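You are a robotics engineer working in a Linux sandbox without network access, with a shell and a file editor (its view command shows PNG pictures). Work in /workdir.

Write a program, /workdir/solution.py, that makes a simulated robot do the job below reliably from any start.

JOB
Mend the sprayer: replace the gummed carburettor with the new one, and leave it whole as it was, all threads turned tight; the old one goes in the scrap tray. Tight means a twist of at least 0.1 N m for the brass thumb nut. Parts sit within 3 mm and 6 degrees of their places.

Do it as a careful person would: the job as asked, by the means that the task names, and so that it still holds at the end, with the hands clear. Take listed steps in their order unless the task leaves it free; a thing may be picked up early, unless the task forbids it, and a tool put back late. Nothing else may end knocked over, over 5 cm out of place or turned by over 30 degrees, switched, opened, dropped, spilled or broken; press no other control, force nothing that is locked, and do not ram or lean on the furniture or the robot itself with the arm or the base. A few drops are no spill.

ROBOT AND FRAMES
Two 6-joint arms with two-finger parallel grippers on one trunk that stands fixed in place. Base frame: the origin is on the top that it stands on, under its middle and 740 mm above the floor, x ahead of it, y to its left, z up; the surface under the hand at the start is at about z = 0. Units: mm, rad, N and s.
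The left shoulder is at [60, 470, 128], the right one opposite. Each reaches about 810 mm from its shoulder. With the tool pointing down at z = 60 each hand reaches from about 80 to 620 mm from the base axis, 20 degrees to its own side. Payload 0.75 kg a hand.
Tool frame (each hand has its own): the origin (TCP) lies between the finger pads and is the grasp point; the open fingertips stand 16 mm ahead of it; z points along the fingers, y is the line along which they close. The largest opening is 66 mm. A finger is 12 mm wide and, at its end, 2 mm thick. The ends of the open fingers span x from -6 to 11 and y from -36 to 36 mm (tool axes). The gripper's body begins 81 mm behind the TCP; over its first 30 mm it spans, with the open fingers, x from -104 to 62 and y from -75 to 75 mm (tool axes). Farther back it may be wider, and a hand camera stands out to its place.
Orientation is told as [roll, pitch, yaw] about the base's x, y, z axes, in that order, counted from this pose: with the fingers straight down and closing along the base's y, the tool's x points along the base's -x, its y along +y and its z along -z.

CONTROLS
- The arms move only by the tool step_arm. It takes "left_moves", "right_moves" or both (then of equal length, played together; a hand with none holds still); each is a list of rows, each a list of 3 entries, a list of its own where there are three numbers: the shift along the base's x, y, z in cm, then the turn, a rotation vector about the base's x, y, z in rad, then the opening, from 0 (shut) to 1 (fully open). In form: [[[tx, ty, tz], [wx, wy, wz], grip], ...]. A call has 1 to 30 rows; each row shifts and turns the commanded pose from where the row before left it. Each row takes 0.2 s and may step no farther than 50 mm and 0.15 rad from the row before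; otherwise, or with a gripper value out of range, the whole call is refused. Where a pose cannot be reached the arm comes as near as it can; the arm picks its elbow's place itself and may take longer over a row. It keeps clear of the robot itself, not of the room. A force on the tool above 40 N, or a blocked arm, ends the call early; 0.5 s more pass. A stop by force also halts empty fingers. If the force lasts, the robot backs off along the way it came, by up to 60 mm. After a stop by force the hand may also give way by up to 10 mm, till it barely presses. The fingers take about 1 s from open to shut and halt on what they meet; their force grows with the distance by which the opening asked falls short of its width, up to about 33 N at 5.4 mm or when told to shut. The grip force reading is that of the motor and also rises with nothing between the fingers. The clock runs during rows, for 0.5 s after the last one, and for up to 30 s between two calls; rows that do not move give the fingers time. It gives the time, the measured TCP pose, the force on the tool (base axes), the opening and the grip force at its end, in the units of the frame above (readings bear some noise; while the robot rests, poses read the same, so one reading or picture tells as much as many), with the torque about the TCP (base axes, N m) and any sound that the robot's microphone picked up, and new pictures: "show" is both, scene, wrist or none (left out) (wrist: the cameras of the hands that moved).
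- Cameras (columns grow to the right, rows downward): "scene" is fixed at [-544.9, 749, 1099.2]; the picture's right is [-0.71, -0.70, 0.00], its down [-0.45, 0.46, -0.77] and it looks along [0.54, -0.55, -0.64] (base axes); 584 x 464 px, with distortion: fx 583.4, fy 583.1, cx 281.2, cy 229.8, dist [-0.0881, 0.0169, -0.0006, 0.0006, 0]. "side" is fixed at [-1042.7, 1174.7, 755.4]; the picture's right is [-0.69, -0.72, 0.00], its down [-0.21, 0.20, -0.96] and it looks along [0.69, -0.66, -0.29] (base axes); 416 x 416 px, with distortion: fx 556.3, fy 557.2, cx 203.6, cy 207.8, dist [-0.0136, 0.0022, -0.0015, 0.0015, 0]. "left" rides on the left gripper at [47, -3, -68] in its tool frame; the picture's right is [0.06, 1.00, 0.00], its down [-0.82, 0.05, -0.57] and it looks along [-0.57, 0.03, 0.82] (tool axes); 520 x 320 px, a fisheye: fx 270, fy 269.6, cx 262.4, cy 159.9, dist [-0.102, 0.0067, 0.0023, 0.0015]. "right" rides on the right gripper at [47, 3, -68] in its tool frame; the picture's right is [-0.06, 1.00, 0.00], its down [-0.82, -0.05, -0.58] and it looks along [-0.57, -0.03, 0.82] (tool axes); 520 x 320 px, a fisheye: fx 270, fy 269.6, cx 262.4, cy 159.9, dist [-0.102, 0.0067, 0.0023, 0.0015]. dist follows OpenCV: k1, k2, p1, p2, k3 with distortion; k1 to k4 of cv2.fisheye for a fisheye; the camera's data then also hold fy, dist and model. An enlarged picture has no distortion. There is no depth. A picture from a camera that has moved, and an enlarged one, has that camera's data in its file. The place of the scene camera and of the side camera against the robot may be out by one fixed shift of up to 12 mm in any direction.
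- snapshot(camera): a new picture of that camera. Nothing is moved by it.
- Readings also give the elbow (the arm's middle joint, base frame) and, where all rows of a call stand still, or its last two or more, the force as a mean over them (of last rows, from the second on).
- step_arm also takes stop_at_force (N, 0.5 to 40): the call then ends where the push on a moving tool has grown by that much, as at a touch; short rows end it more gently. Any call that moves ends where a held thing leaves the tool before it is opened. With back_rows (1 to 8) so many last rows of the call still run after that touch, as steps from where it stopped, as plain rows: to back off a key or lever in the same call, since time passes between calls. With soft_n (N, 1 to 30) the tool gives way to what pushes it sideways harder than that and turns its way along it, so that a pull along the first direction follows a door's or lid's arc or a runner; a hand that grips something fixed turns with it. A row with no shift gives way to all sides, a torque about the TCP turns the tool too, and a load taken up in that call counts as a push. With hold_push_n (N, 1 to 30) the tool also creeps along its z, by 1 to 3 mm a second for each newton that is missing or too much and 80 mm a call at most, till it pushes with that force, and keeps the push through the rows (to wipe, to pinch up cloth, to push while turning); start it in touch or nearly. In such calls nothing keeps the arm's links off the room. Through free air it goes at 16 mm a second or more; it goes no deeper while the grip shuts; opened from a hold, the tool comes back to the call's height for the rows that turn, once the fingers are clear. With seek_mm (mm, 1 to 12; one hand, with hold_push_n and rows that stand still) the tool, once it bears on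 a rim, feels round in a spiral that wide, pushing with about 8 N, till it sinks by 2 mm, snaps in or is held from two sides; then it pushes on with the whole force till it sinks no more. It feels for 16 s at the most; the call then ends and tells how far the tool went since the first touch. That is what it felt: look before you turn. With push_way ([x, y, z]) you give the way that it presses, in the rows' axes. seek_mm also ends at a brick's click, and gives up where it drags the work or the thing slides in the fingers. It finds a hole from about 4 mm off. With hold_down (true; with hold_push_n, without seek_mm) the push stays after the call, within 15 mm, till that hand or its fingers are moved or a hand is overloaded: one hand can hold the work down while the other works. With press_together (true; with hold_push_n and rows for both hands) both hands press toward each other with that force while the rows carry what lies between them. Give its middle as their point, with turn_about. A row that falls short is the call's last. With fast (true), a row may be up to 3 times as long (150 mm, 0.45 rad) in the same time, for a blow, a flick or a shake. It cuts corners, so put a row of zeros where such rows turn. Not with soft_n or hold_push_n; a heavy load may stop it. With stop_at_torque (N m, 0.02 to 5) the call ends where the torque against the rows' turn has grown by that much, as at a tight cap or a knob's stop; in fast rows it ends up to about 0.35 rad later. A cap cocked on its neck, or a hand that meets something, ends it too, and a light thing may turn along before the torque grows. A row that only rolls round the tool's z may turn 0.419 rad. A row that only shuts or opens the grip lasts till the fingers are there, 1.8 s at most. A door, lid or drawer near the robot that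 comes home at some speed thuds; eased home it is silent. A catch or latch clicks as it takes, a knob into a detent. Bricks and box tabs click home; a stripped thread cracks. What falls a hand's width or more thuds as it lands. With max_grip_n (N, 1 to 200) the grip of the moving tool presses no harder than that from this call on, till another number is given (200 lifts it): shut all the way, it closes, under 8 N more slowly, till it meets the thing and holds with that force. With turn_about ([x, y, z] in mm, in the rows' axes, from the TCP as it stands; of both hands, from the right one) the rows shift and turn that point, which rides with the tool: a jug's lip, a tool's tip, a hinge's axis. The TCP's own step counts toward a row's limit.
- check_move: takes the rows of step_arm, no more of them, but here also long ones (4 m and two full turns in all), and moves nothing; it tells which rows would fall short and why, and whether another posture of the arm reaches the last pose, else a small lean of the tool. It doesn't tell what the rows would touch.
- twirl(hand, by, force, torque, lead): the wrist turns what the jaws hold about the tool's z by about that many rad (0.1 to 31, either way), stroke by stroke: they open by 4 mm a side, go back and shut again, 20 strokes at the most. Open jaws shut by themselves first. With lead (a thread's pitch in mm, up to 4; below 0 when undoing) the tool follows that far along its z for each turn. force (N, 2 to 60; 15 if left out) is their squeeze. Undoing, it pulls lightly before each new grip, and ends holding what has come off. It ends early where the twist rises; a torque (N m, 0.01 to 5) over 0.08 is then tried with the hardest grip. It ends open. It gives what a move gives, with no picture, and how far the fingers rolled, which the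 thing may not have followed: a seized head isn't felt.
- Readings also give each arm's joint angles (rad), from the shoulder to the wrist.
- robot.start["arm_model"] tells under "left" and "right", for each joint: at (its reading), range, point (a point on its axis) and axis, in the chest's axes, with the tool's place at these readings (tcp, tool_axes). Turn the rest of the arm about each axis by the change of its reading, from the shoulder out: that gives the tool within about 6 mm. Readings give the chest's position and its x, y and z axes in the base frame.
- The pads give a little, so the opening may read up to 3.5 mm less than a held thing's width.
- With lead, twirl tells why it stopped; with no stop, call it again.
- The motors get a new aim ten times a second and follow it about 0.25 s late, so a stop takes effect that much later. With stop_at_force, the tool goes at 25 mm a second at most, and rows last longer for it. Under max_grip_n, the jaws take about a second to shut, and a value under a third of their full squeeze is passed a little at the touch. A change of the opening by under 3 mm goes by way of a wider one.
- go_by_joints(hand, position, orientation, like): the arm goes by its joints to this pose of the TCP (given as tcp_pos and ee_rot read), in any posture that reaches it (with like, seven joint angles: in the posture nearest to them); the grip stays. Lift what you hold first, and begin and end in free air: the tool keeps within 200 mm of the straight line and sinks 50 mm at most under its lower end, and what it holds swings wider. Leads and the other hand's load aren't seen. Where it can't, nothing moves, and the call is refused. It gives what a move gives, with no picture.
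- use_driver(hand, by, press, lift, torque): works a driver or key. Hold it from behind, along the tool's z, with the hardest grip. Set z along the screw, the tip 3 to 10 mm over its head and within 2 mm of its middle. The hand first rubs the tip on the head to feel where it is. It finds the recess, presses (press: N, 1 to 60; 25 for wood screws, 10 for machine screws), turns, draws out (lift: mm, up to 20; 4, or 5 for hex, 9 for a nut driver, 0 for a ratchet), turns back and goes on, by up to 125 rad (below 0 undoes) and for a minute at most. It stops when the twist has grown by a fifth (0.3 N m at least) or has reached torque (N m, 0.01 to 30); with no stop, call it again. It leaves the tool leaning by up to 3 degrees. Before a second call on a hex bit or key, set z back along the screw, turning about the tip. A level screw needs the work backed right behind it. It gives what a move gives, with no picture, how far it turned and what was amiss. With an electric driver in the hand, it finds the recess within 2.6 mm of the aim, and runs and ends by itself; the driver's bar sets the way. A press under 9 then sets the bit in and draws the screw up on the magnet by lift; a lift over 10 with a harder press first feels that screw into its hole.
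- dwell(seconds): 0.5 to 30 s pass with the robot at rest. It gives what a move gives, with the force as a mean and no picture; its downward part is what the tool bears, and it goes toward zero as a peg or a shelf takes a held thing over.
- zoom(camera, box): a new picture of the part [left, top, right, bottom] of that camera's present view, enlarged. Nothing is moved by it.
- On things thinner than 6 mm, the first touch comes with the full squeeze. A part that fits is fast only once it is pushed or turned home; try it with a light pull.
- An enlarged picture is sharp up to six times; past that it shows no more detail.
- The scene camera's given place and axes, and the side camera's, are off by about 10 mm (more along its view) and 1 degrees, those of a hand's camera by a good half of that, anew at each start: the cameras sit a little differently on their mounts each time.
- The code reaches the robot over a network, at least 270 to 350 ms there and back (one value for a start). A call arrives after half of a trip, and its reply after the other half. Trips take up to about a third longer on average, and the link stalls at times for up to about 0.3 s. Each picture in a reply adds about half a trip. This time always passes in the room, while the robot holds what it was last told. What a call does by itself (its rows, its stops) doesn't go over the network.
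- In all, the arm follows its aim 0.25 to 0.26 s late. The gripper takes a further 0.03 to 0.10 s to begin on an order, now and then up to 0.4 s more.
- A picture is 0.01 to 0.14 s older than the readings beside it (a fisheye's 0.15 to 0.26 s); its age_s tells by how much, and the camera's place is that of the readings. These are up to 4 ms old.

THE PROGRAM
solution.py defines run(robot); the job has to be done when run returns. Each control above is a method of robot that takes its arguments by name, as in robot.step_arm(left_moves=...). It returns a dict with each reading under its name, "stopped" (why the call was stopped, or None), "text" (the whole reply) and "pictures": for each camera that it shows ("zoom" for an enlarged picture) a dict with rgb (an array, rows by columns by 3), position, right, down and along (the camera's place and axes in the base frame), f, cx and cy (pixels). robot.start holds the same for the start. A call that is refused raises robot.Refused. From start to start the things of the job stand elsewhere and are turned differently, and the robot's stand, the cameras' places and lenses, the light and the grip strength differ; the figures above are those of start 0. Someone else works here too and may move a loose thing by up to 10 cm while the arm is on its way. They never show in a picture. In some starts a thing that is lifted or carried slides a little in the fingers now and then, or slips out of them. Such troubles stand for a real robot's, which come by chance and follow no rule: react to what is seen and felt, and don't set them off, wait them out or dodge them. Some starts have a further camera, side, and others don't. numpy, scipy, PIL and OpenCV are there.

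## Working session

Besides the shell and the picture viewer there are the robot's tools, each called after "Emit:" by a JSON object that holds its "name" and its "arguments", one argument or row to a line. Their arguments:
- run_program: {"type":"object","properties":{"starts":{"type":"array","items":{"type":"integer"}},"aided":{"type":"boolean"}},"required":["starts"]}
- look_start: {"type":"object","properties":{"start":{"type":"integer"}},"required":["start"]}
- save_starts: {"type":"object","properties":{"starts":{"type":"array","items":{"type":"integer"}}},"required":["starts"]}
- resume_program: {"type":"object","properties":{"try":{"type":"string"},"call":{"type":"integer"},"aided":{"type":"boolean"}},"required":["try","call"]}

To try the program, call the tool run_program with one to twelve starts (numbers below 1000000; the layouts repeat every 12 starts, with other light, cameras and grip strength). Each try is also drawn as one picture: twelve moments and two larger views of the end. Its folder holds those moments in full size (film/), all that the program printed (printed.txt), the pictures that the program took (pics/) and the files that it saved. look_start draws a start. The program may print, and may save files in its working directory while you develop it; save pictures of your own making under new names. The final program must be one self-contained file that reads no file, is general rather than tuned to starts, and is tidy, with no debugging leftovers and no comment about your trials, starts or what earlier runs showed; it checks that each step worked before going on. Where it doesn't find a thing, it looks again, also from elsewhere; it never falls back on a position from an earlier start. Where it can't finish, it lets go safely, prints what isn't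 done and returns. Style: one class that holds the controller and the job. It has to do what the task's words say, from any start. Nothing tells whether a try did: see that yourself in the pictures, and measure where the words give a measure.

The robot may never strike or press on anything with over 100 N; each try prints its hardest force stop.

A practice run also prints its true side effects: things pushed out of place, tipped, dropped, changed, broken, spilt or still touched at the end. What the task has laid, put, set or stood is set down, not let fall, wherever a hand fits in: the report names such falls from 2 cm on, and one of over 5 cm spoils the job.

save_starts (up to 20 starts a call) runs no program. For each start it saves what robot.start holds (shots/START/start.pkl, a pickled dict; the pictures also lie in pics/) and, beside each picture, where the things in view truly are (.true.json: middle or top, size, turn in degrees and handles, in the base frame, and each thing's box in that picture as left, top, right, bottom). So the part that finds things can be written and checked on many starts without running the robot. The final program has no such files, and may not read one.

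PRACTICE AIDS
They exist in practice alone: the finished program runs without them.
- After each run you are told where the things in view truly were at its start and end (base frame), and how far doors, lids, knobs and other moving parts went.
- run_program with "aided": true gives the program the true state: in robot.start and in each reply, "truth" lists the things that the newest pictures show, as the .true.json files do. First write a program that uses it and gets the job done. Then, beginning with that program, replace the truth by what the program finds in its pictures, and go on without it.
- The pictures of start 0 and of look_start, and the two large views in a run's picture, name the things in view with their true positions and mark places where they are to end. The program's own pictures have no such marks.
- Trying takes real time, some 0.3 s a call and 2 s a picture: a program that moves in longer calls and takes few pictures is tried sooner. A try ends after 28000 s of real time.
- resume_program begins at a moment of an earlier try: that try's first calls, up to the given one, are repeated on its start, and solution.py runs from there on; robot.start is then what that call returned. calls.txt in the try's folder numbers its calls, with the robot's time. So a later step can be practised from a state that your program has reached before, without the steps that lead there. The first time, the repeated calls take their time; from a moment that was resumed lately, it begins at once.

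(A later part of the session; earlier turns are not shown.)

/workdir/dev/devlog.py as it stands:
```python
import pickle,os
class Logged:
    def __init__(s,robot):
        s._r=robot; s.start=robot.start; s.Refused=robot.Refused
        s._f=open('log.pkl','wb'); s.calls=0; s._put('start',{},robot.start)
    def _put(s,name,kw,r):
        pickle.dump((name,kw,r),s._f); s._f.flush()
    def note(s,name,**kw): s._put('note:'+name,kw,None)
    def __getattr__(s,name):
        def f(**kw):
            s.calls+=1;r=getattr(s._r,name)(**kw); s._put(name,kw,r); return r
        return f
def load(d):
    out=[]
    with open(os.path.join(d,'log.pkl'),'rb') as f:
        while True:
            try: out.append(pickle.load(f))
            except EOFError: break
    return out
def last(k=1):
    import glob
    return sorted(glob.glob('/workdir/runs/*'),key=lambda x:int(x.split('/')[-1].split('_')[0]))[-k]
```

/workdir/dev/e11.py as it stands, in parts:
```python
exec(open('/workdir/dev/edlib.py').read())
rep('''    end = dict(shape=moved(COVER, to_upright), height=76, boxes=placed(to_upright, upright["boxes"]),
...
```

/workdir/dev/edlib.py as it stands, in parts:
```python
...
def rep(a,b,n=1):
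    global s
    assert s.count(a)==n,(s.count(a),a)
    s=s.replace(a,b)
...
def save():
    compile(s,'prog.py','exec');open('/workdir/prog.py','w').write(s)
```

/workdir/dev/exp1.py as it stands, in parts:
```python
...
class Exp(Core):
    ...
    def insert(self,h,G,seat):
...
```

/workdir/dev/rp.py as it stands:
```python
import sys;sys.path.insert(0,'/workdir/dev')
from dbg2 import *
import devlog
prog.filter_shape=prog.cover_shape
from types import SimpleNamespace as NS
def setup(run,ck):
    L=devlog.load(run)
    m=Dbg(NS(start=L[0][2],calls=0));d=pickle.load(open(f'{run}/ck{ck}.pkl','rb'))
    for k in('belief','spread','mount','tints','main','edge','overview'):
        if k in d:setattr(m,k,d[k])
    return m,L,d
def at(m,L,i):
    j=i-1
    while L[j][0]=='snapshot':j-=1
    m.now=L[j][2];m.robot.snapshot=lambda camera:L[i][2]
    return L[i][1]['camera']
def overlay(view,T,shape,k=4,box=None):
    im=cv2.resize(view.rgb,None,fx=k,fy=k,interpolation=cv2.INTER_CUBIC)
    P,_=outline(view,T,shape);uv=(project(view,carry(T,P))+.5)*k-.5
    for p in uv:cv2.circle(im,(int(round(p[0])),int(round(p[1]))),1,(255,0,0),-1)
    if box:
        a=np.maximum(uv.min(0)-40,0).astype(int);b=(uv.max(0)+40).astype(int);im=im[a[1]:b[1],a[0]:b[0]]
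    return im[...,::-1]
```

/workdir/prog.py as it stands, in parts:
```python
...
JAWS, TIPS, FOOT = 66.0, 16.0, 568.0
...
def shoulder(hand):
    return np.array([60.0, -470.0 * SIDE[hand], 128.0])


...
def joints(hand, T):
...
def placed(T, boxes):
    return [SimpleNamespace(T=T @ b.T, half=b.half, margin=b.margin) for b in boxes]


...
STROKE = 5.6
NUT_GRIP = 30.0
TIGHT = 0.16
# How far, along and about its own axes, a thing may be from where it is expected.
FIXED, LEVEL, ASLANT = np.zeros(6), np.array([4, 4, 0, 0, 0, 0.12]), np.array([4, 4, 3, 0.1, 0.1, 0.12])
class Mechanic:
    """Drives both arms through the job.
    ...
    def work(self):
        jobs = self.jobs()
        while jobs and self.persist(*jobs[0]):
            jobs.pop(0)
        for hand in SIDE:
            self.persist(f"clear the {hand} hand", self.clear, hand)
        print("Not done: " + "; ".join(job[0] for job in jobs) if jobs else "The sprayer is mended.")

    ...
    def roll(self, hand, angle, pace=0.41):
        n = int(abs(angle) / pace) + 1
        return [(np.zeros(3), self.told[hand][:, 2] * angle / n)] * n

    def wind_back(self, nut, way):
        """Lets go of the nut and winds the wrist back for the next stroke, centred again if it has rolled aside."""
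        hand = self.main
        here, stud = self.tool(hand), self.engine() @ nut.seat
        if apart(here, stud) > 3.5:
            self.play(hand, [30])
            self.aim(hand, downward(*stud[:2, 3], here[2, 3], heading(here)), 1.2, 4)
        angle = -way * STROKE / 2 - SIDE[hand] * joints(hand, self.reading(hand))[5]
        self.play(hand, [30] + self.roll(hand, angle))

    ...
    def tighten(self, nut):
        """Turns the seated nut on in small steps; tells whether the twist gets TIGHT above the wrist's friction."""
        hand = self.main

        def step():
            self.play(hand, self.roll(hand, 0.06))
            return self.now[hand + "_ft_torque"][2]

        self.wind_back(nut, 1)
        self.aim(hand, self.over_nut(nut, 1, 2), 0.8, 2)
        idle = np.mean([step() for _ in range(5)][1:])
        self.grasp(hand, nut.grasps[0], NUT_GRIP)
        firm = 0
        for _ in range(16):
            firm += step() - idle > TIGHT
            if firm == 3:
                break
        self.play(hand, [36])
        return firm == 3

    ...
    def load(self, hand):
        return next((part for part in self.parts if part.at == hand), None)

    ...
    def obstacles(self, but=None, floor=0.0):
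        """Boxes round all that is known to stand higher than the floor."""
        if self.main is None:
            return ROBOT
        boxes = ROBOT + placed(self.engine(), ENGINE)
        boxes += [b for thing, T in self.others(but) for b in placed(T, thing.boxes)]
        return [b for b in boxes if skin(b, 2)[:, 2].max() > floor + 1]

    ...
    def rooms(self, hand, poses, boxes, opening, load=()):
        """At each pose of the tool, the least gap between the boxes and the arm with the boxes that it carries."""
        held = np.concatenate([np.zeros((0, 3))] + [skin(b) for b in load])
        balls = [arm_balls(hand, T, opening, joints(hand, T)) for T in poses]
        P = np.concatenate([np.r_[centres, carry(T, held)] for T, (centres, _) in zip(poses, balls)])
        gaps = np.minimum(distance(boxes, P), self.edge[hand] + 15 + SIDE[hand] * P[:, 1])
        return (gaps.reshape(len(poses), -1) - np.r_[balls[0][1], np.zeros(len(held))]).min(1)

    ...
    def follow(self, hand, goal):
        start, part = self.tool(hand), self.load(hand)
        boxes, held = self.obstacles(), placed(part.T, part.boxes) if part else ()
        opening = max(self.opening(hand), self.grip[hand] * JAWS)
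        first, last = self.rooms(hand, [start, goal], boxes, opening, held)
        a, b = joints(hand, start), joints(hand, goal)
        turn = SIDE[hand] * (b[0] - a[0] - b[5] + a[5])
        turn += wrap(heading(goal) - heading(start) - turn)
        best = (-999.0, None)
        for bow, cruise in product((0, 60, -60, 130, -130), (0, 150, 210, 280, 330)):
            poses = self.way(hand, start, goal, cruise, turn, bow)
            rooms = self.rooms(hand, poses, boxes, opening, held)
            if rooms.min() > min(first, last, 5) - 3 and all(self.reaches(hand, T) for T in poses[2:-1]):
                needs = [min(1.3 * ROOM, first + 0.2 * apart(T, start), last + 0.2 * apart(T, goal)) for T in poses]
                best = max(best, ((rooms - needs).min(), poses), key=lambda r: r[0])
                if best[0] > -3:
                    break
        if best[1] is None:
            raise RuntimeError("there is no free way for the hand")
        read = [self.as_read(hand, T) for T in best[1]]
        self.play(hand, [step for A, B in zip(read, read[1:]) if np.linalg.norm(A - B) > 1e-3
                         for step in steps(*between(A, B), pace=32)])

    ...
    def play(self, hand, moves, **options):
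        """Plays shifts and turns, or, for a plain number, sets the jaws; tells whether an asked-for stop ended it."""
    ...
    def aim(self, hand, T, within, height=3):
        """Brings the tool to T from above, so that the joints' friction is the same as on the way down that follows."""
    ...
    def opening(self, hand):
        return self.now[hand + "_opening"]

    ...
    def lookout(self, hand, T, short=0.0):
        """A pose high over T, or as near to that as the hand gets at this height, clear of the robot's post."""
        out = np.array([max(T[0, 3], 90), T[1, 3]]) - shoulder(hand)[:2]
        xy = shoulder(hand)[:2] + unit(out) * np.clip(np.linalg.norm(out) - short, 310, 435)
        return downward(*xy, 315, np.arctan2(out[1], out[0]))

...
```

```bash
cd /workdir; awk '/== tighten the second/,0' runs/048_start409/trace.txt | cut -c1-190 | sed -n 70,120p;  awk '/== tighten the second/,0' runs/048_start411/trace.txt | cut -c1-190 | head -40
```

```text
426 t=954 l aim n=5 [145.3  42.2 245.6] [-0.1  0.3 81.7] F [  2.2 -13.1   5.6] Mz 0.0 o 40.1 g 0.0 
427 t=956 l close_in n=5 [145.2  42.5 228.9] [-0.1  0.1 81.7] F [  2.6 -15.9   6.2] Mz 0.03 o 40.1 g 0.0 
428 t=957 l close_in n=1 [145.1  42.7 227.4] [-0.1  0.1 81.7] F [  2.9 -15.4   5.2] Mz 0.05 o 40.1 g 0.1 
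429 t=959 l wind_back n=2 [144.8  42.5 225.9] [ 0.1  0.3 83.9] F [  3.  -15.2   5. ] Mz -0.02 o 29.9 g 0.0 
430 t=960 l grasp n=1 [146.6  42.9 226.1] [-0.   0.3 84.3] F [  2.9 -13.    1.1] Mz -0.04 o 18.8 g 30.4 
431 t=967 l run_down n=28 [146.1  39.9 225.9] [   2.2    0.1 -101.8] F [ 0.6  0.9 -0.6] Mz -0.16 o 18.3 g 29.8 row 17 (left hand): the torque grew by the amount asked; the com
432 t=970 l wind_back n=9 [144.9  41.1 227.5] [-1.6 -2.1 84.3] F [-3.3 13.7 -6. ] Mz -0.01 o 30.1 g 0.0 
433 t=972 l aim n=5 [147.   37.9 222.3] [ 0.  -0.7 82.4] F [  2.8 -14.2   5.4] Mz 0.04 o 30.1 g 0.1 
434 t=974 l aim n=6 [146.4  41.5 226.2] [ 0.4 -0.2 81.5] F [  2.7 -15.7   4.5] Mz 0.05 o 30.1 g 0.1 
435 t=975 l step n=1 [145.9  42.8 225.7] [ 0.5 -0.2 78.4] F [  2.3 -16.6   5.4] Mz 0.05 o 30.1 g 0.1 
436 t=976 l step n=1 [146.2  43.2 225.5] [ 0.2  0.1 74.8] F [  3.4 -15.7   5. ] Mz -0.01 o 30.1 g 0.0 
437 t=977 l step n=1 [146.3  43.1 225.6] [ 0.2  0.1 71.6] F [  2.2 -14.2   5.5] Mz 0.04 o 30.1 g 0.1 
438 t=978 l step n=1 [146.3  43.  225.5] [ 0.2  0.2 68.1] F [  2.7 -14.6   5.1] Mz 0.04 o 30.1 g 0.1 
439 t=979 l step n=1 [146.3  43.1 225.6] [ 0.2  0.2 64.6] F [  2.1 -10.9   1.9] Mz 0.04 o 30.1 g 0.1 
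440 t=980 l grasp n=1 [147.8  42.9 225.6] [-0.1  0.3 64.7] F [ 2.3 -9.9 -0.3] Mz 0.0 o 19.2 g 30.2 
441 t=981 l step n=1 [147.8  42.9 225.6] [-0.1  0.3 62.8] F [  2.6 -11.    1.1] Mz 0.21 o 19.2 g 29.9 
442 t=982 l step n=1 [148.1  43.1 225.7] [-0.3  0.2 59.2] F [ 2.1 -7.4 -1.3] Mz 0.22 o 19.2 g 30.7 
443 t=984 l step n=1 [148.3  43.2 225.5] [-0.2  0.2 55.7] F [  2.9 -11.2   4. ] Mz 0.18 o 19.2 g 30.2 
444 t=984 l step n=1 [148.5  43.1 225.5] [-0.4 -0.  52.2] F [ 1.4 -3.8  0.8] Mz 0.15 o 19.2 g 30.3 
445 t=986 l step n=1 [149.1  43.3 225.9] [-0.3 -0.  48.4] F [  1.6 -11.5   4.1] Mz 0.17 o 18.7 g 30.1 
446 t=987 l step n=1 [149.1  43.  225.9] [-0.5  0.1 45. ] F [  2.7 -14.2   5.3] Mz 0.07 o 18.9 g 30.2 
447 t=988 l step n=1 [149.5  43.1 225.9] [-0.6 -0.2 41.4] F [  2.4 -11.9   1.3] Mz 0.07 o 18.5 g 30.1 
448 t=989 l step n=1 [150.   43.4 225.7] [-0.5 -0.2 38.4] F [ 2.2 -5.3  0.3] Mz 0.2 o 18.3 g 29.7 
449 t=990 l tighten n=1 [148.   42.6 225.5] [-0.7 -0.1 37.1] F [  2.7 -14.1   4.5] Mz 0.07 o 36.1 g 0.1 
450 t=991 l screw_on.rise n=2 [147.6  45.2 265.5] [-1.4  0.3 37. ] F [-2.6 12.6 -7.4] Mz 0.04 o 36.1 g 0.0 
    fit 64 inspect 0.85 doubt 1.6 [ 0.1  0.5 -0.5] [-0.   0.1  0.1]
    fit 65 sits 0.66 doubt 0.9 [0.6 0.2 0.6] [ 0.   0.1 -0. ]
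== clear the left hand calls 452 t=991 real 1229
453 t=997 l follow n=15 [297.6 411.4 326.1] [-0.5  1.2 -0. ] F [-5.6  1.2 -7.9] Mz 0.0 o 36.1 g 0.1 
== clear the right hand calls 453 t=997 real 1231
454 t=998 r follow n=1 [ 301.9 -409.6  325. ] [0.1 0.3 0.3] F [7.9 1.9 8. ] Mz 0.05 o 66.1 g 0.0 
END real 1232
== tighten the second nut calls 319 t=723 real 923
320 t=729 l follow n=18 [ 16.9 221.9 126.9] [-0.9  0.2 29.8] F [ 0.5 -0.3  4.4] Mz -0.03 o 40.2 g 0.1 
    search 1 brass 0.85 [ 16.9 226.2   0.    0. ] 0.0s next 0.26
    fit 50 measure 1.00 doubt 0.0 [-0.1 -0.  -0.1] [-0.   0.   0.1]
322 t=733 l pick_up.go n=5 [ 17.1 224.6  50.1] [-0.2 -0.1 29.9] F [-1.4 -1.4  4.6] Mz -0.07 o 40.2 g 0.1 
    fit 51 measure 0.07 doubt 0.0 [-0.3 -0.  -0. ] [-0.  0. -0.]
324 t=735 l pick_up.rise n=4 [ 18.8 228.1 121.7] [ 0.5 -1.  30.5] F [-0.4 -0.4 -6.8] Mz 0.04 o 40.2 g 0.0 
325 t=736 l follow n=1 [ 18.3 224.5 122.2] [-0.1 -0.1 30.4] F [-1.6 -5.8 -0.8] Mz -0.01 o 40.2 g 0.1 
    search 1 brass 0.36 [ 21.6 155.5   0.    0. ] 0.0s next 0.25
    fit 52 measure 0.89 doubt 0.0 [-0.1  0.  -0.1] [0.  0.  0.1]
328 t=748 l follow n=39 [ 20.2 164.1 119.8] [-1.2 22.9 89.9] F [-2.5 -8.2  1.5] Mz 0.0 o 40.2 g 0.1 
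    search 1 brass 0.80 [ 20.2 156.4   0.    0. ] 0.0s next 0.24
    fit 53 measure 1.00 doubt 0.0 [-0.  -0.  -0.1] [ 0.  -0.  -0.1]
330 t=751 l pick_up.go n=5 [ 17.3 164.2  52.8] [ 0.1 23.4 89.6] F [-1.  -0.5  5. ] Mz 0.03 o 40.2 g 0.1 
    fit 54 measure 1.00 doubt 0.1 [-1.   1.1 -0.2] [0.  0.  0.3]
332 t=753 l close_in.go n=1 [ 19.1 164.8  40.4] [ 0.2 23.  90.1] F [-0.1 -1.3  4.9] Mz 0.07 o 40.2 g 0.1 
333 t=755 l aim n=5 [ 21.1 165.1  34. ] [ 0.2 23.  90.1] F [ 0.4 -0.7  6.1] Mz 0.09 o 40.2 g 0.0 
334 t=757 l aim n=5 [ 19.1 165.8  34.2] [-0.2 23.  90.2] F [-0.5 -1.3  5.9] Mz 0.1 o 40.2 g 0.2 
335 t=758 l close_in n=4 [ 18.6 165.7  22.6] [-0.  22.9 90.1] F [ 1.  -1.2  5.7] Mz 0.1 o 40.2 g 0.1 
336 t=760 l close_in n=2 [ 18.4 165.2  17.9] [ 0.  22.9 90. ] F [-0.1 -1.2  4.9] Mz 0.08 o 40.2 g 0.0 
337 t=761 l grasp n=1 [ 18.5 165.2  17.8] [-0.1 23.  90.2] F [-0.6 -1.3  6.1] Mz 0.02 o 18.6 g 33.4 
338 t=763 l lift.rise n=3 [ 20.2 171.2  33.6] [-0.4 21.8 90.4] F [ 0.1 -1.  -7.6] Mz -0.07 o 18.6 g 33.1 
339 t=764 l lift.rise n=3 [ 21.9 170.4  98.4] [-1.  21.9 90.8] F [ 0.1 -1.3 -6.7] Mz -0.04 o 18.6 g 32.7 
    fit 55 check_hold 1.00 doubt 0.1 [-0.1  0.5  0.5] [-0.   0.  -0.1]
      held [ 1.1  0.1 19.3] [-23.    0.2  90.3]
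341 t=769 l follow n=8 [170.1 197.8 121.3] [  0.   24.  149.9] F [-1.1  7.6 -3.1] Mz -0.05 o 18.6 g 33.2 
    fit 56 check_hold 1.00 doubt 0.1 [-0.  -0.1  0.7] [-0.1  0.   0. ]
      held [ 1.4  0.  18.7] [-22.9   0.2  90.3]
343 t=772 l set_down.go n=4 [175.  194.4  64.2] [ -0.3  23.2 150.5] F [-0.2 -1.5  6. ] Mz 0.17 o 18.6 g 33.4 
344 t=773 l aim n=5 [174.2 198.   53. ] [ -0.1  23.2 150.5] F [ 0.  -1.3  4.8] Mz 0.14 o 18.6 g 33.3 
345 t=776 l lower n=8 [173.5 197.9  22.9] [ -0.1  23.  150.2] F [-0.3 -1.2  4.7] Mz 0.15 o 18.6 g 33.1 
346 t=778 l lower n=16 [174.  196.6  17.7] [  0.1  23.3 150.2] F [ 0.7 -3.1 -0.6] Mz -0.02 o 18.6 g 32.9 row 8 (left hand): the force on the tool changed by as much as w
347 t=780 l release n=1 [175.9 201.   17.6] [ -0.3  22.6 150.3] F [ 1.  -0.6  4.1] Mz -0.1 o 40.1 g 0.1 
348 t=782 l set_down.rise n=5 [175.3 203.8 114.1] [ -1.   22.6 150.9] F [ 1.  -0.6 -5.9] Mz -0.09 o 40.5 g 0.0 
350 t=792 l follow n=45 [181.8 188.1 131.3] [ 1.2  0.8 90.2] F [0.7 0.3 4.9] Mz -0.02 o 40.5 g 0.1 
    search 1 brass 0.81 [181.6 192.3   0.    0. ] 0.0s next 0.24
    fit 57 measure 0.98 doubt 0.0 [ 0. -0. -0.] [-0.   0.   0.3]
352 t=796 l pick_up.go n=5 [181.3 192.   46.7] [ 0.3 -0.2 89.9] F [ 0.6 -0.5  4.6] Mz 0.03 o 40.5 g 0.1 
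    fit 58 measure 0.86 doubt 0.2 [-0.   1.   0.2] [ 0.  -0.  -0.2]
354 t=798 l close_in.go n=1 [180.6 193.4  42.1] [-0.4  0.  90. ] F [ 0.8 -1.7  3.9] Mz 0.03 o 40.5 g 0.1 
```

```bash
cd /workdir; awk '/== take off the filter cover/,0' runs/047_start388/trace.txt | cut -c1-200 | grep -v "look_around" | grep -n "" | grep -B14 -A6 "passed its limit\|the force on the tool passed" | head -80
```

```text
389:605 t=987 r play n=3 [ 388.2 -348.3  310.8] [ -0.2   0.  -68.6] F [ 0.6 -0.2 -1.1] Mz -0.06 o 65.9 g 0.0 
390:607 t=989 r play n=3 [ 387.8 -348.2  310.8] [  -0.2   -0.2 -127.7] F [0.  0.6 1.8] Mz -0.04 o 65.9 g 0.0 
391:    search 6 part 0.44 [ 387.9 -303.3    0.     0. ] 0.3s next 0.35
392:609 t=994 r play n=15 [141.7 -43.3 314.2] [ -0.   -0.3 -70.7] F [ -4.  -14.  -10.4] Mz -0.04 o 65.9 g 0.0 
393:611 t=996 r play n=3 [141.6 -41.5 312.7] [ -0.1  -0.1 -10.8] F [0.7 0.7 0.6] Mz -0.04 o 65.9 g 0.1 
394:613 t=998 r play n=3 [141.7 -40.8 312. ] [-0.2 -0.  48.4] F [-0.4  0.   0.6] Mz -0.02 o 65.9 g 0.1 
395:615 t=999 r play n=3 [140.9 -41.2 311.7] [  0.1   0.1 108.3] F [-0.7 -3.1 -2.8] Mz -0.02 o 65.9 g 0.1 
396:617 t=1002 r play n=3 [140.7 -42.1 313.6] [  0.2  -0.1 168. ] F [ -2.3 -10.5  -6.4] Mz -0.03 o 65.9 g 0.0 
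397:619 t=1003 r play n=3 [140.7 -42.4 313.6] [   0.2   -0.3 -132.7] F [ -3.4 -15.4 -10.4] Mz 0.02 o 65.9 g 0.0 
398:    search 6 part 0.44 [ 395.4 -328.3    0.    40. ] 0.9s next 0.41
399:RECOVER [('gummed carburettor', 'engine'), ('new carburettor', 'loose'), ('filter housing', 'engine'), ('filter foam', 'housing'), ('filter cover', 'lost'), ('thumb nut', 'loose'), ('thumb nut', 'loos
400:621 t=1006 l play n=1 [300.4 412.4 329. ] [ 0.8  1.8 -0.4] F [-0.4 -0.4  0.6] Mz 0.03 o 66.3 g 0.0 
401:622 t=1007 r play n=1 [140.5 -42.2 313.9] [   0.2   -0.3 -132.6] F [ -2.5 -13.6  -9. ] Mz 0.01 o 65.9 g 0.0 
402:  TRUTH carburettor [208.0, -155.0, 16.0] tilt 2; housing [145.0, -40.0, 178.0] tilt 0; foam [145.0, -40.0, 187.0] tilt 0; cover [388.0, -312.0, 28.0] tilt 90; nut [306.0, -234.0, 8.0] tilt 0; nut [18
403:624 t=1013 r play n=25 [ 284.7 -640.5  318.7] [ -0.3  -1.6 109.8] F [ 5.3 -2.8  8.3] Mz -0.05 o 65.9 g 0.1 row 25 (right hand): the force on the tool passed its limit at 4 stops so far: 1, the hardest
404:RECOVER [('gummed carburettor', 'engine'), ('new carburettor', 'loose'), ('filter housing', 'engine'), ('filter foam', 'housing'), ('filter cover', 'lost'), ('thumb nut', 'loose'), ('thumb nut', 'loos
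405:625 t=1014 l play n=1 [300.4 412.4 329. ] [ 0.8  1.8 -0.4] F [-1.5  0.2 -1. ] Mz -0.02 o 66.3 g 0.0  stops so far: 1, the hardest at 44 N
406:626 t=1015 r play n=1 [ 284.7 -640.5  318.3] [ -0.4  -1.6 110. ] F [ 5.  -3.6  5.3] Mz -0.02 o 65.9 g 0.0  stops so far: 1, the hardest at 44 N
407:  TRUTH carburettor [208.0, -155.0, 16.0] tilt 2; housing [145.0, -40.0, 178.0] tilt 0; foam [145.0, -40.0, 187.0] tilt 0; cover [388.0, -312.0, 28.0] tilt 90; nut [306.0, -234.0, 8.0] tilt 0; nut [18
408:628 t=1017 r play n=2 [ 287.9 -638.9  319.3] [ -0.7  -2.4 108. ] F [ 4.7 -4.9  5.8] Mz 0.04 o 65.9 g 0.1 row 2 (right hand): the force on the tool passed its limit at 54 stops so far: 2, the hardest a
409:== clear the left hand calls 628 t=1017 real 915
410:RECOVER [('gummed carburettor', 'engine'), ('new carburettor', 'loose'), ('filter housing', 'engine'), ('filter foam', 'housing'), ('filter cover', 'lost'), ('thumb nut', 'loose'), ('thumb nut', 'loos
411:629 t=1018 l play n=1 [300.4 412.4 329. ] [ 0.8  1.8 -0.4] F [0.7 0.1 0.6] Mz -0.05 o 66.3 g 0.1  stops so far: 2, the hardest at 54 N
412:630 t=1019 r play n=1 [ 287.9 -639.1  319. ] [ -0.6  -2.4 108.5] F [ 1.2 -0.9  3.4] Mz 0.06 o 65.9 g 0.0  stops so far: 2, the hardest at 54 N
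413:  TRUTH carburettor [208.0, -155.0, 16.0] tilt 2; housing [145.0, -40.0, 178.0] tilt 0; foam [145.0, -40.0, 187.0] tilt 0; cover [388.0, -312.0, 28.0] tilt 90; nut [306.0, -234.0, 8.0] tilt 0; nut [18
414:632 t=1021 l play n=1 [301.9 410.  324.3] [0.4 0.4 0.1] F [ 7.6 -2.2  7.8] Mz 0.06 o 66.3 g 0.0  stops so far: 2, the hardest at 54 N
```

View /workdir/runs/047_start388/film.png

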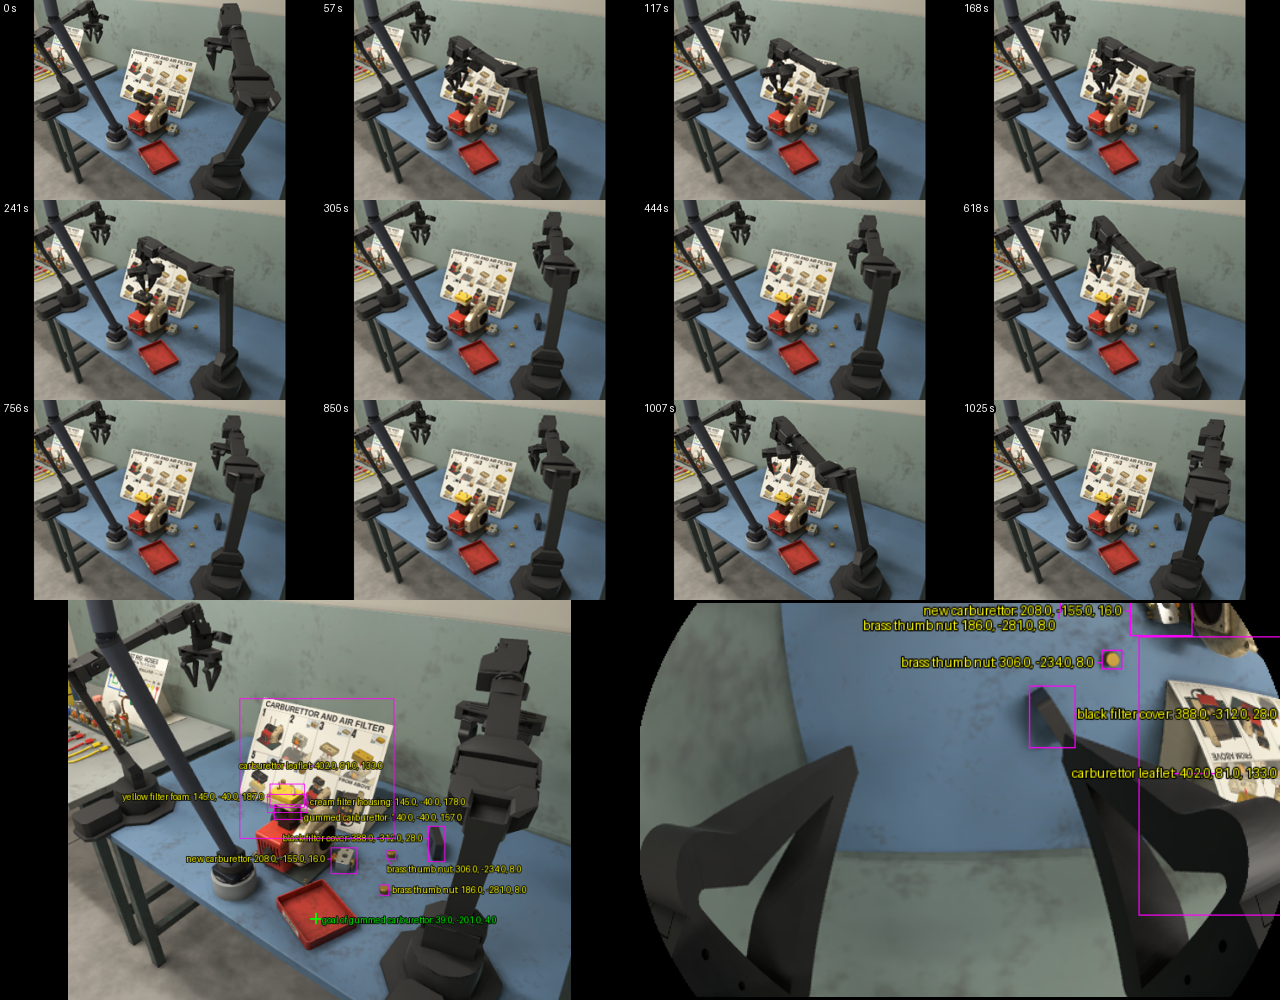

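```bash
cd /workdir; cat > dev/e12.py <<'EOF'
exec(open('/workdir/dev/edlib.py').read())
rep('''        """A pose high over T, or as near to that as the hand gets at this height, clear of the robot's post."""
        out = np.array([max(T[0, 3], 90), T[1, 3]]) - shoulder(hand)[:2]
''','''        """A pose high over T, or as near to that as the hand gets, between the arms' feet and clear of the post."""
        out = np.array([max(T[0, 3], 90), np.clip(T[1, 3], -445, 445)]) - shoulder(hand)[:2]
''')
rep('''        a, b = joints(hand, start), joints(hand, goal)
''','''        if last < -15:
            raise RuntimeError("there is no room for the hand at its goal")
        a, b = joints(hand, start), joints(hand, goal)
''')
rep('''            self.play(hand, [30])
            self.aim(hand, downward''','''            self.play(hand, [ROUND_NUT])
            self.aim(hand, downward''')
rep('''self.play(hand, [30] + self.roll(hand, angle))''','''self.play(hand, [ROUND_NUT] + self.roll(hand, angle))''')
rep('''        self.play(hand, [36])
        return firm == 3''','''        self.play(hand, [ROUND_NUT])
        return firm == 3''')
rep('''NUT_GRIP = 30.0
''','''NUT_GRIP = 30.0
ROUND_NUT = 34.0
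''')
save()
EOF
python dev/e12.py; python -c "import prog"; awk 'length>120' prog.py; grep -n "ROUND_NUT" prog.py; cat dev/edlib.py; cat dev/replay.py | head -60
```

```text
697:ROUND_NUT = 34.0
878:            self.play(hand, [ROUND_NUT])
881:        self.play(hand, [ROUND_NUT] + self.roll(hand, angle))
957:        self.play(hand, [ROUND_NUT])
s=open('/workdir/prog.py').read()
def rep(a,b,n=1):
    global s
    assert s.count(a)==n,(s.count(a),a)
    s=s.replace(a,b)
def between(a,b,new):
    global s
    assert s.count(a)==1,(s.count(a),a)
    i=s.index(a);j=s.index(b,i);s=s[:i]+new+s[j:]
def save():
    compile(s,'prog.py','exec');open('/workdir/prog.py','w').write(s)
# python3 dev/replay.py RUN : plays the logged replies to the present program, writes RUN/fits.pkl
import sys;sys.path.insert(0,'/workdir/dev')
from dbg2 import *
import devlog
class R:
    class Refused(Exception):pass
    def __init__(s,L):s.L=L;s.start=L[0][2];s.calls=0
    def __getattr__(s,name):
        if name.startswith('_'):raise AttributeError(name)
        def f(**k):
            s.calls+=1;e=s.L[s.calls];assert e[0]==name,(s.calls,e[0],name);return e[2]
        return f
d=sys.argv[1];Log.f=open('/dev/null','w');Log.dir=None;Log.dump=open(d+'/fits.pkl','wb')
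m=Dbg(R(devlog.load(d)));m.t0=time.time();m.work();print(d,Log.n,time.time()-m.t0)
```

```bash
cd /workdir; nproc; cat > dev/t44.py <<'EOF'
import sys;sys.path.insert(0,'/workdir/dev');sys.path.insert(0,'/workdir')
import prog,devlog,numpy as np
from prog import *
class R:
    class Refused(Exception):pass
    def __init__(s,L):s.L=L;s.start=L[0][2];s.calls=0
    def __getattr__(s,name):
        if name.startswith('_'):raise AttributeError(name)
        def f(**k):
            s.calls+=1;e=s.L[s.calls];assert e[0]==name,(s.calls,e[0],name);return e[2]
        return f
out=[]
class M(Mechanic):
    def follow(s,hand,goal):
        part=s.load(hand);held=placed(part.T,part.boxes) if part else ()
        out.append((round(s.rooms(hand,[goal],s.obstacles(),max(s.opening(hand),s.grip[hand]*JAWS),held)[0],1),sys._getframe(2).f_code.co_name))
        Mechanic.follow(s,hand,goal)
try:M(R(devlog.load(sys.argv[1]))).work()
except AssertionError as e:print('diverged',e)
print(sys.argv[1],len(out),sorted(out)[:4])
EOF
ls -d runs/048_* | xargs -P 4 -n 1 python dev/t44.py 2>&1 | grep -v "^Trying\|mended"
```

```text
2
runs/048_start400 30 [(np.float64(29.9), 'reach_for'), (np.float64(31.9), 'pick_up'), (np.float64(33.1), 'reach_for'), (np.float64(36.1), 'start_thread')]
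runs/048_start401 28 [(np.float64(29.9), 'reach_for'), (np.float64(33.1), 'reach_for'), (np.float64(36.8), 'reach_for'), (np.float64(37.2), 'slide_on')]
runs/048_start403 29 [(np.float64(29.9), 'reach_for'), (np.float64(33.1), 'reach_for'), (np.float64(35.4), 'start_thread'), (np.float64(36.8), 'reach_for')]
runs/048_start402 32 [(np.float64(29.0), 'set_down'), (np.float64(29.7), 'reach_for'), (np.float64(33.1), 'reach_for'), (np.float64(36.4), 'reach_for')]
runs/048_start404 34 [(np.float64(29.7), 'reach_for'), (np.float64(33.1), 'reach_for'), (np.float64(36.3), 'reach_for'), (np.float64(37.2), 'slide_on')]
runs/048_start407 28 [(np.float64(30.1), 'reach_for'), (np.float64(32.0), 'pick_up'), (np.float64(33.1), 'reach_for'), (np.float64(36.8), 'reach_for')]
runs/048_start405 32 [(np.float64(29.7), 'reach_for'), (np.float64(31.6), 'set_down'), (np.float64(33.1), 'reach_for'), (np.float64(36.4), 'reach_for')]
runs/048_start406 32 [(np.float64(26.4), 'set_down'), (np.float64(29.7), 'reach_for'), (np.float64(33.1), 'reach_for'), (np.float64(34.1), 'pick_up')]
runs/048_start410 33 [(np.float64(29.7), 'reach_for'), (np.float64(33.1), 'reach_for'), (np.float64(36.3), 'reach_for'), (np.float64(37.2), 'slide_on')]
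runs/048_start409 35 [(np.float64(29.8), 'reach_for'), (np.float64(29.9), 'reach_for'), (np.float64(33.1), 'reach_for'), (np.float64(36.2), 'pick_up')]
runs/048_start411 35 [(np.float64(29.7), 'reach_for'), (np.float64(33.1), 'reach_for'), (np.float64(35.8), 'set_down'), (np.float64(36.4), 'reach_for')]
runs/048_start408 49 [(np.float64(27.1), 'set_down'), (np.float64(29.7), 'reach_for'), (np.float64(33.1), 'reach_for'), (np.float64(34.3), 'pick_up')]
```

```bash
cd /workdir; for f in t28 t29 t40 t41 t42 t43 awk; do echo "--- $f"; head -5 dev/$f.py | cut -c1-200; done
```

```text
--- t28
from t27 import *
def bore(v,T):
    ring,hole=(np.median(sample(v.tone[...,2],project(v,carry(T,trace(circle(r),15,1)[None,:,:3])))) for r in(5.5,1.2));return ring-hole
o=[]
for run in sorted(glob.glob('/workdir/runs/032*')+glob.glob('/workdir/runs/03[67]*')):
--- t29
import sys;sys.path[:0]=['/workdir/dev']
from t25 import *
import devlog
run='runs/041_start333';m=load(run,5);m.now=devlog.load(run)[275][2]
m.old.at='lost';m.old.T=level(238,384,0);h='left'
--- t40
from t27 import *
ims=[]
for d in fits('/workdir/runs/043_start360'):
    if d['n'] in(20,21,28,36,37,38,59,60,61,62,63,64):
        v=view_of(d)
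--- t41
from t21 import *
ims=[]
for n in (374,378,381,383):
    for d in pickle.load(open(glob.glob('/workdir/runs/044_start%d/shots.pkl'%n)[0],'rb'))[:3]:
        ims.append((str(n),d['rgb'][:,100:420,::-1]))
--- t42
from t21 import *
ims=[]
for f in sorted(glob.glob('/workdir/runs/045_*/shots.pkl')):
    for d in pickle.load(open(f,'rb')):
        v=view(d);e=d['truth'];u,w=project(v,carry(inv(v.pose),e['centre'])).astype(int)
--- t43
from t27 import *
import time
SHELL=rounded(76,56,7.5)
def tub(height,floor,marks,w=3):
    base=prism(SHELL,0,floor,"bottom",marks=marks)
--- awk
import dbg2
from dbg2 import *
class Awk(Dbg):
    def pick_up(s,hand,part):
        done=s.__dict__.setdefault('done',[]);keep=part.grasps
```

```bash
cd /workdir; cat dev/t19.py; ls runs/048_start400; df -h /workdir | tail -1
```

```text
# kinematic test of the planner with randomly moved things: python3 dev/t19.py FIRST LAST
import sys;sys.path.insert(0,'/workdir/dev')
from rp import *
import glob,io,contextlib
Log.dir=None
class Kin:
    calls=0
    class Refused(Exception):pass
    def __init__(s,m):s.m=m;s.now=dict(m.now);s.T={h:m.reading(h) for h in SIDE};s.now['t']=0;s.start=m.robot.start
    def step_arm(s,**k):
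        m=s.m;h='left' if 'left_moves' in k else 'right';rows=k[h+'_moves'];T=s.T[h].copy();n=dict(s.now);n['stopped']=None;n['text']=''
        assert 0<len(rows)<=30
        who=sys._getframe(3).f_code.co_name;P=[]
        for d,w,g in rows:
            assert np.linalg.norm(d)<=5 and np.linalg.norm(w)<=.419
            if np.linalg.norm(w)>.15:assert np.linalg.norm(d)==0 and np.linalg.norm(np.cross(unit(np.array(w)),T[:3,2]))<.03,(w,T[:3,2])
            q0=joints(h,T)
            T[:3,3]+=np.array(d)*10;T[:3,:3]=Rotation.from_rotvec(w).as_matrix()@T[:3,:3];n['t']+=.2
            q=joints(h,T)
            if abs(q-q0).max()>.6 or abs(q[5])>3.05 or q[4]>2.16 or q[2]-CRANK<.27:m.notes.append('LIMIT %s %s %s %s'%(who,h,T[:3,3],np.round(q,2).tolist()))
            P.append(forward(h,q+joint_error(q,m.errors(h))))
        if who in('follow','look_around','confirms'):
            p=m.load(h);r=m.rooms(h,P,m.obstacles(),max(g*66,m.wid[h]),placed(p.T,p.boxes) if p else ()).min();m.least=min(m.least,r);log("ROOM %.0f"%r)
        s.T[h]=T;n['t']+=.9;s.calls+=1
        n[h+'_tcp_pos']=T[:3,3].copy();n[h+'_ee_rot']=Rotation.from_matrix(T[:3,:3]@DOWN).as_euler('xyz')
        n[h+'_opening']=max(g*66,m.wid[h]);s.now=n
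        return n
class Sim(Dbg):
    def look(s,h,load=True):s.robot.now['t']+=2.5
    def shove(s,th):
        if any(th is t for t in s.moved) or s.rng.random()>s.p:return False
        s.moved.append(th)
        for _ in range(99):
            a=s.rng.uniform(0,7);r=s.rng.uniform(40,100);T=pose((r*np.cos(a),r*np.sin(a),0))@th.T
            P=np.concatenate([carry(T,skin(b,5)) for b in th.boxes])
            if distance(s.obstacles(th),P).min()>3 and P[:,0].min()>-55 and abs(P[:,1]).max()<560 and all(apart(T,o.T)>(95 if s.tray in(o,th) else 0) for o in s.things if o.at=='bench' and o is not th):th.T=T;return True
    def find(s,th,v,near,r):
        th.at='bench'
        if r==130:s.shove(th)
        return True
    def measure(s,p,v):return True
    def stays(s,p,v):
        if s.old.at in SIDE and s.shove(p):p.at='lost';return False
        return True
    def inspect(s,h,v=None):s.look(h);return True
    def sits(s,p,*a):return True
    def on_studs(s,p):return False
    def check_hold(s,p):s.look(0)
    def grasp(s,h,g,force=200):s.wid[h]=g.width;Mechanic.grasp(s,h,g,force)
    def comes_off(s):s.k+=1;return s.k%2==0 and s.k<5
    def lower(s,p,z,force=7,touch=True):s.play(p.at,steps((0,0,z-s.height(p)),pace=3));return 0
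    def run_down(s,n):
        for k in range(2):s.wind_back(n,1);s.play(s.main,[0]);s.play(s.main,s.roll(s.main,STROKE))
    def tighten(s,n):s.wid[s.main]=0;s.play(s.main,[36]);return True
    def release(s,p,at):s.wid[p.at]=0;Mechanic.release(s,p,at)
    def pick_up(s,p,r,G,h):
        s.picks+=1
        if r<3:s.notes.append('pick %s room %.0f at %s'%(p.name[:10],r,xyy(p.T)))
        Mechanic.pick_up(s,p,r,G,h)
    def set_down(s,p,spot):
        h=p.at;r=s.shaft(h,spot@inv(p.T),s.obstacles(),s.hold[h].jaws,placed(p.T,p.boxes))
        if r<3:s.notes.append('put %s room %.0f at %s'%(p.name[:10],r,xyy(spot)))
        Mechanic.set_down(s,p,spot)
runs=sorted(glob.glob('runs/027_*'))
for k in range(int(sys.argv[1]),int(sys.argv[2])):
    d=runs[k%12];Log.f=open(f'/tmp/sim{k}.txt','w')
    m=Sim(NS(start=pickle.load(open(d+'/log.pkl','rb'))[2],calls=0));c=pickle.load(open(d+'/ck1.pkl','rb'))
    for a in('belief','spread','mount','tints','main','edge','overview','now'):setattr(m,a,c[a])
    for a in('tray','leaflet','new'):getattr(m,a).T,getattr(m,a).at=c[a].T,c[a].at
    m.told={h:m.reading(h)[:3,:3] for h in SIDE};m.wid={h:0 for h in SIDE};m.k=0;m.first=1;m.t0=time.time()
    m.rng=np.random.default_rng(k);m.p=0 if k<12 else .6;m.moved=[];m.notes=[];m.least=99;m.picks=0
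    m.robot=Kin(m);m.now=m.robot.now;o=io.StringIO()
    with contextlib.redirect_stdout(o):m.work()
    o=list(dict.fromkeys(o.getvalue().split('\n')[:-1]));bad=o!=['The sprayer is mended.']
    if bad or m.notes or m.least<3 or k<12:print(k,'layout',k%12,'least %.0f picks %d cpu %.0f'%(m.least,m.picks,time.time()-m.t0),[x[:90] for x in o] if bad else '',list(dict.fromkeys(m.notes))[:3],flush=True)
calls.txt
ck0.pkl
ck1.pkl
ck10.pkl
ck11.pkl
ck2.pkl
ck3.pkl
ck4.pkl
ck5.pkl
ck6.pkl
ck7.pkl
ck8.pkl
ck9.pkl
film
film.png
fits
fits.pkl
log.pkl
pics
printed.txt
solution.py
trace.txt
/dev/vda        252G   24G   58G  30% /
```

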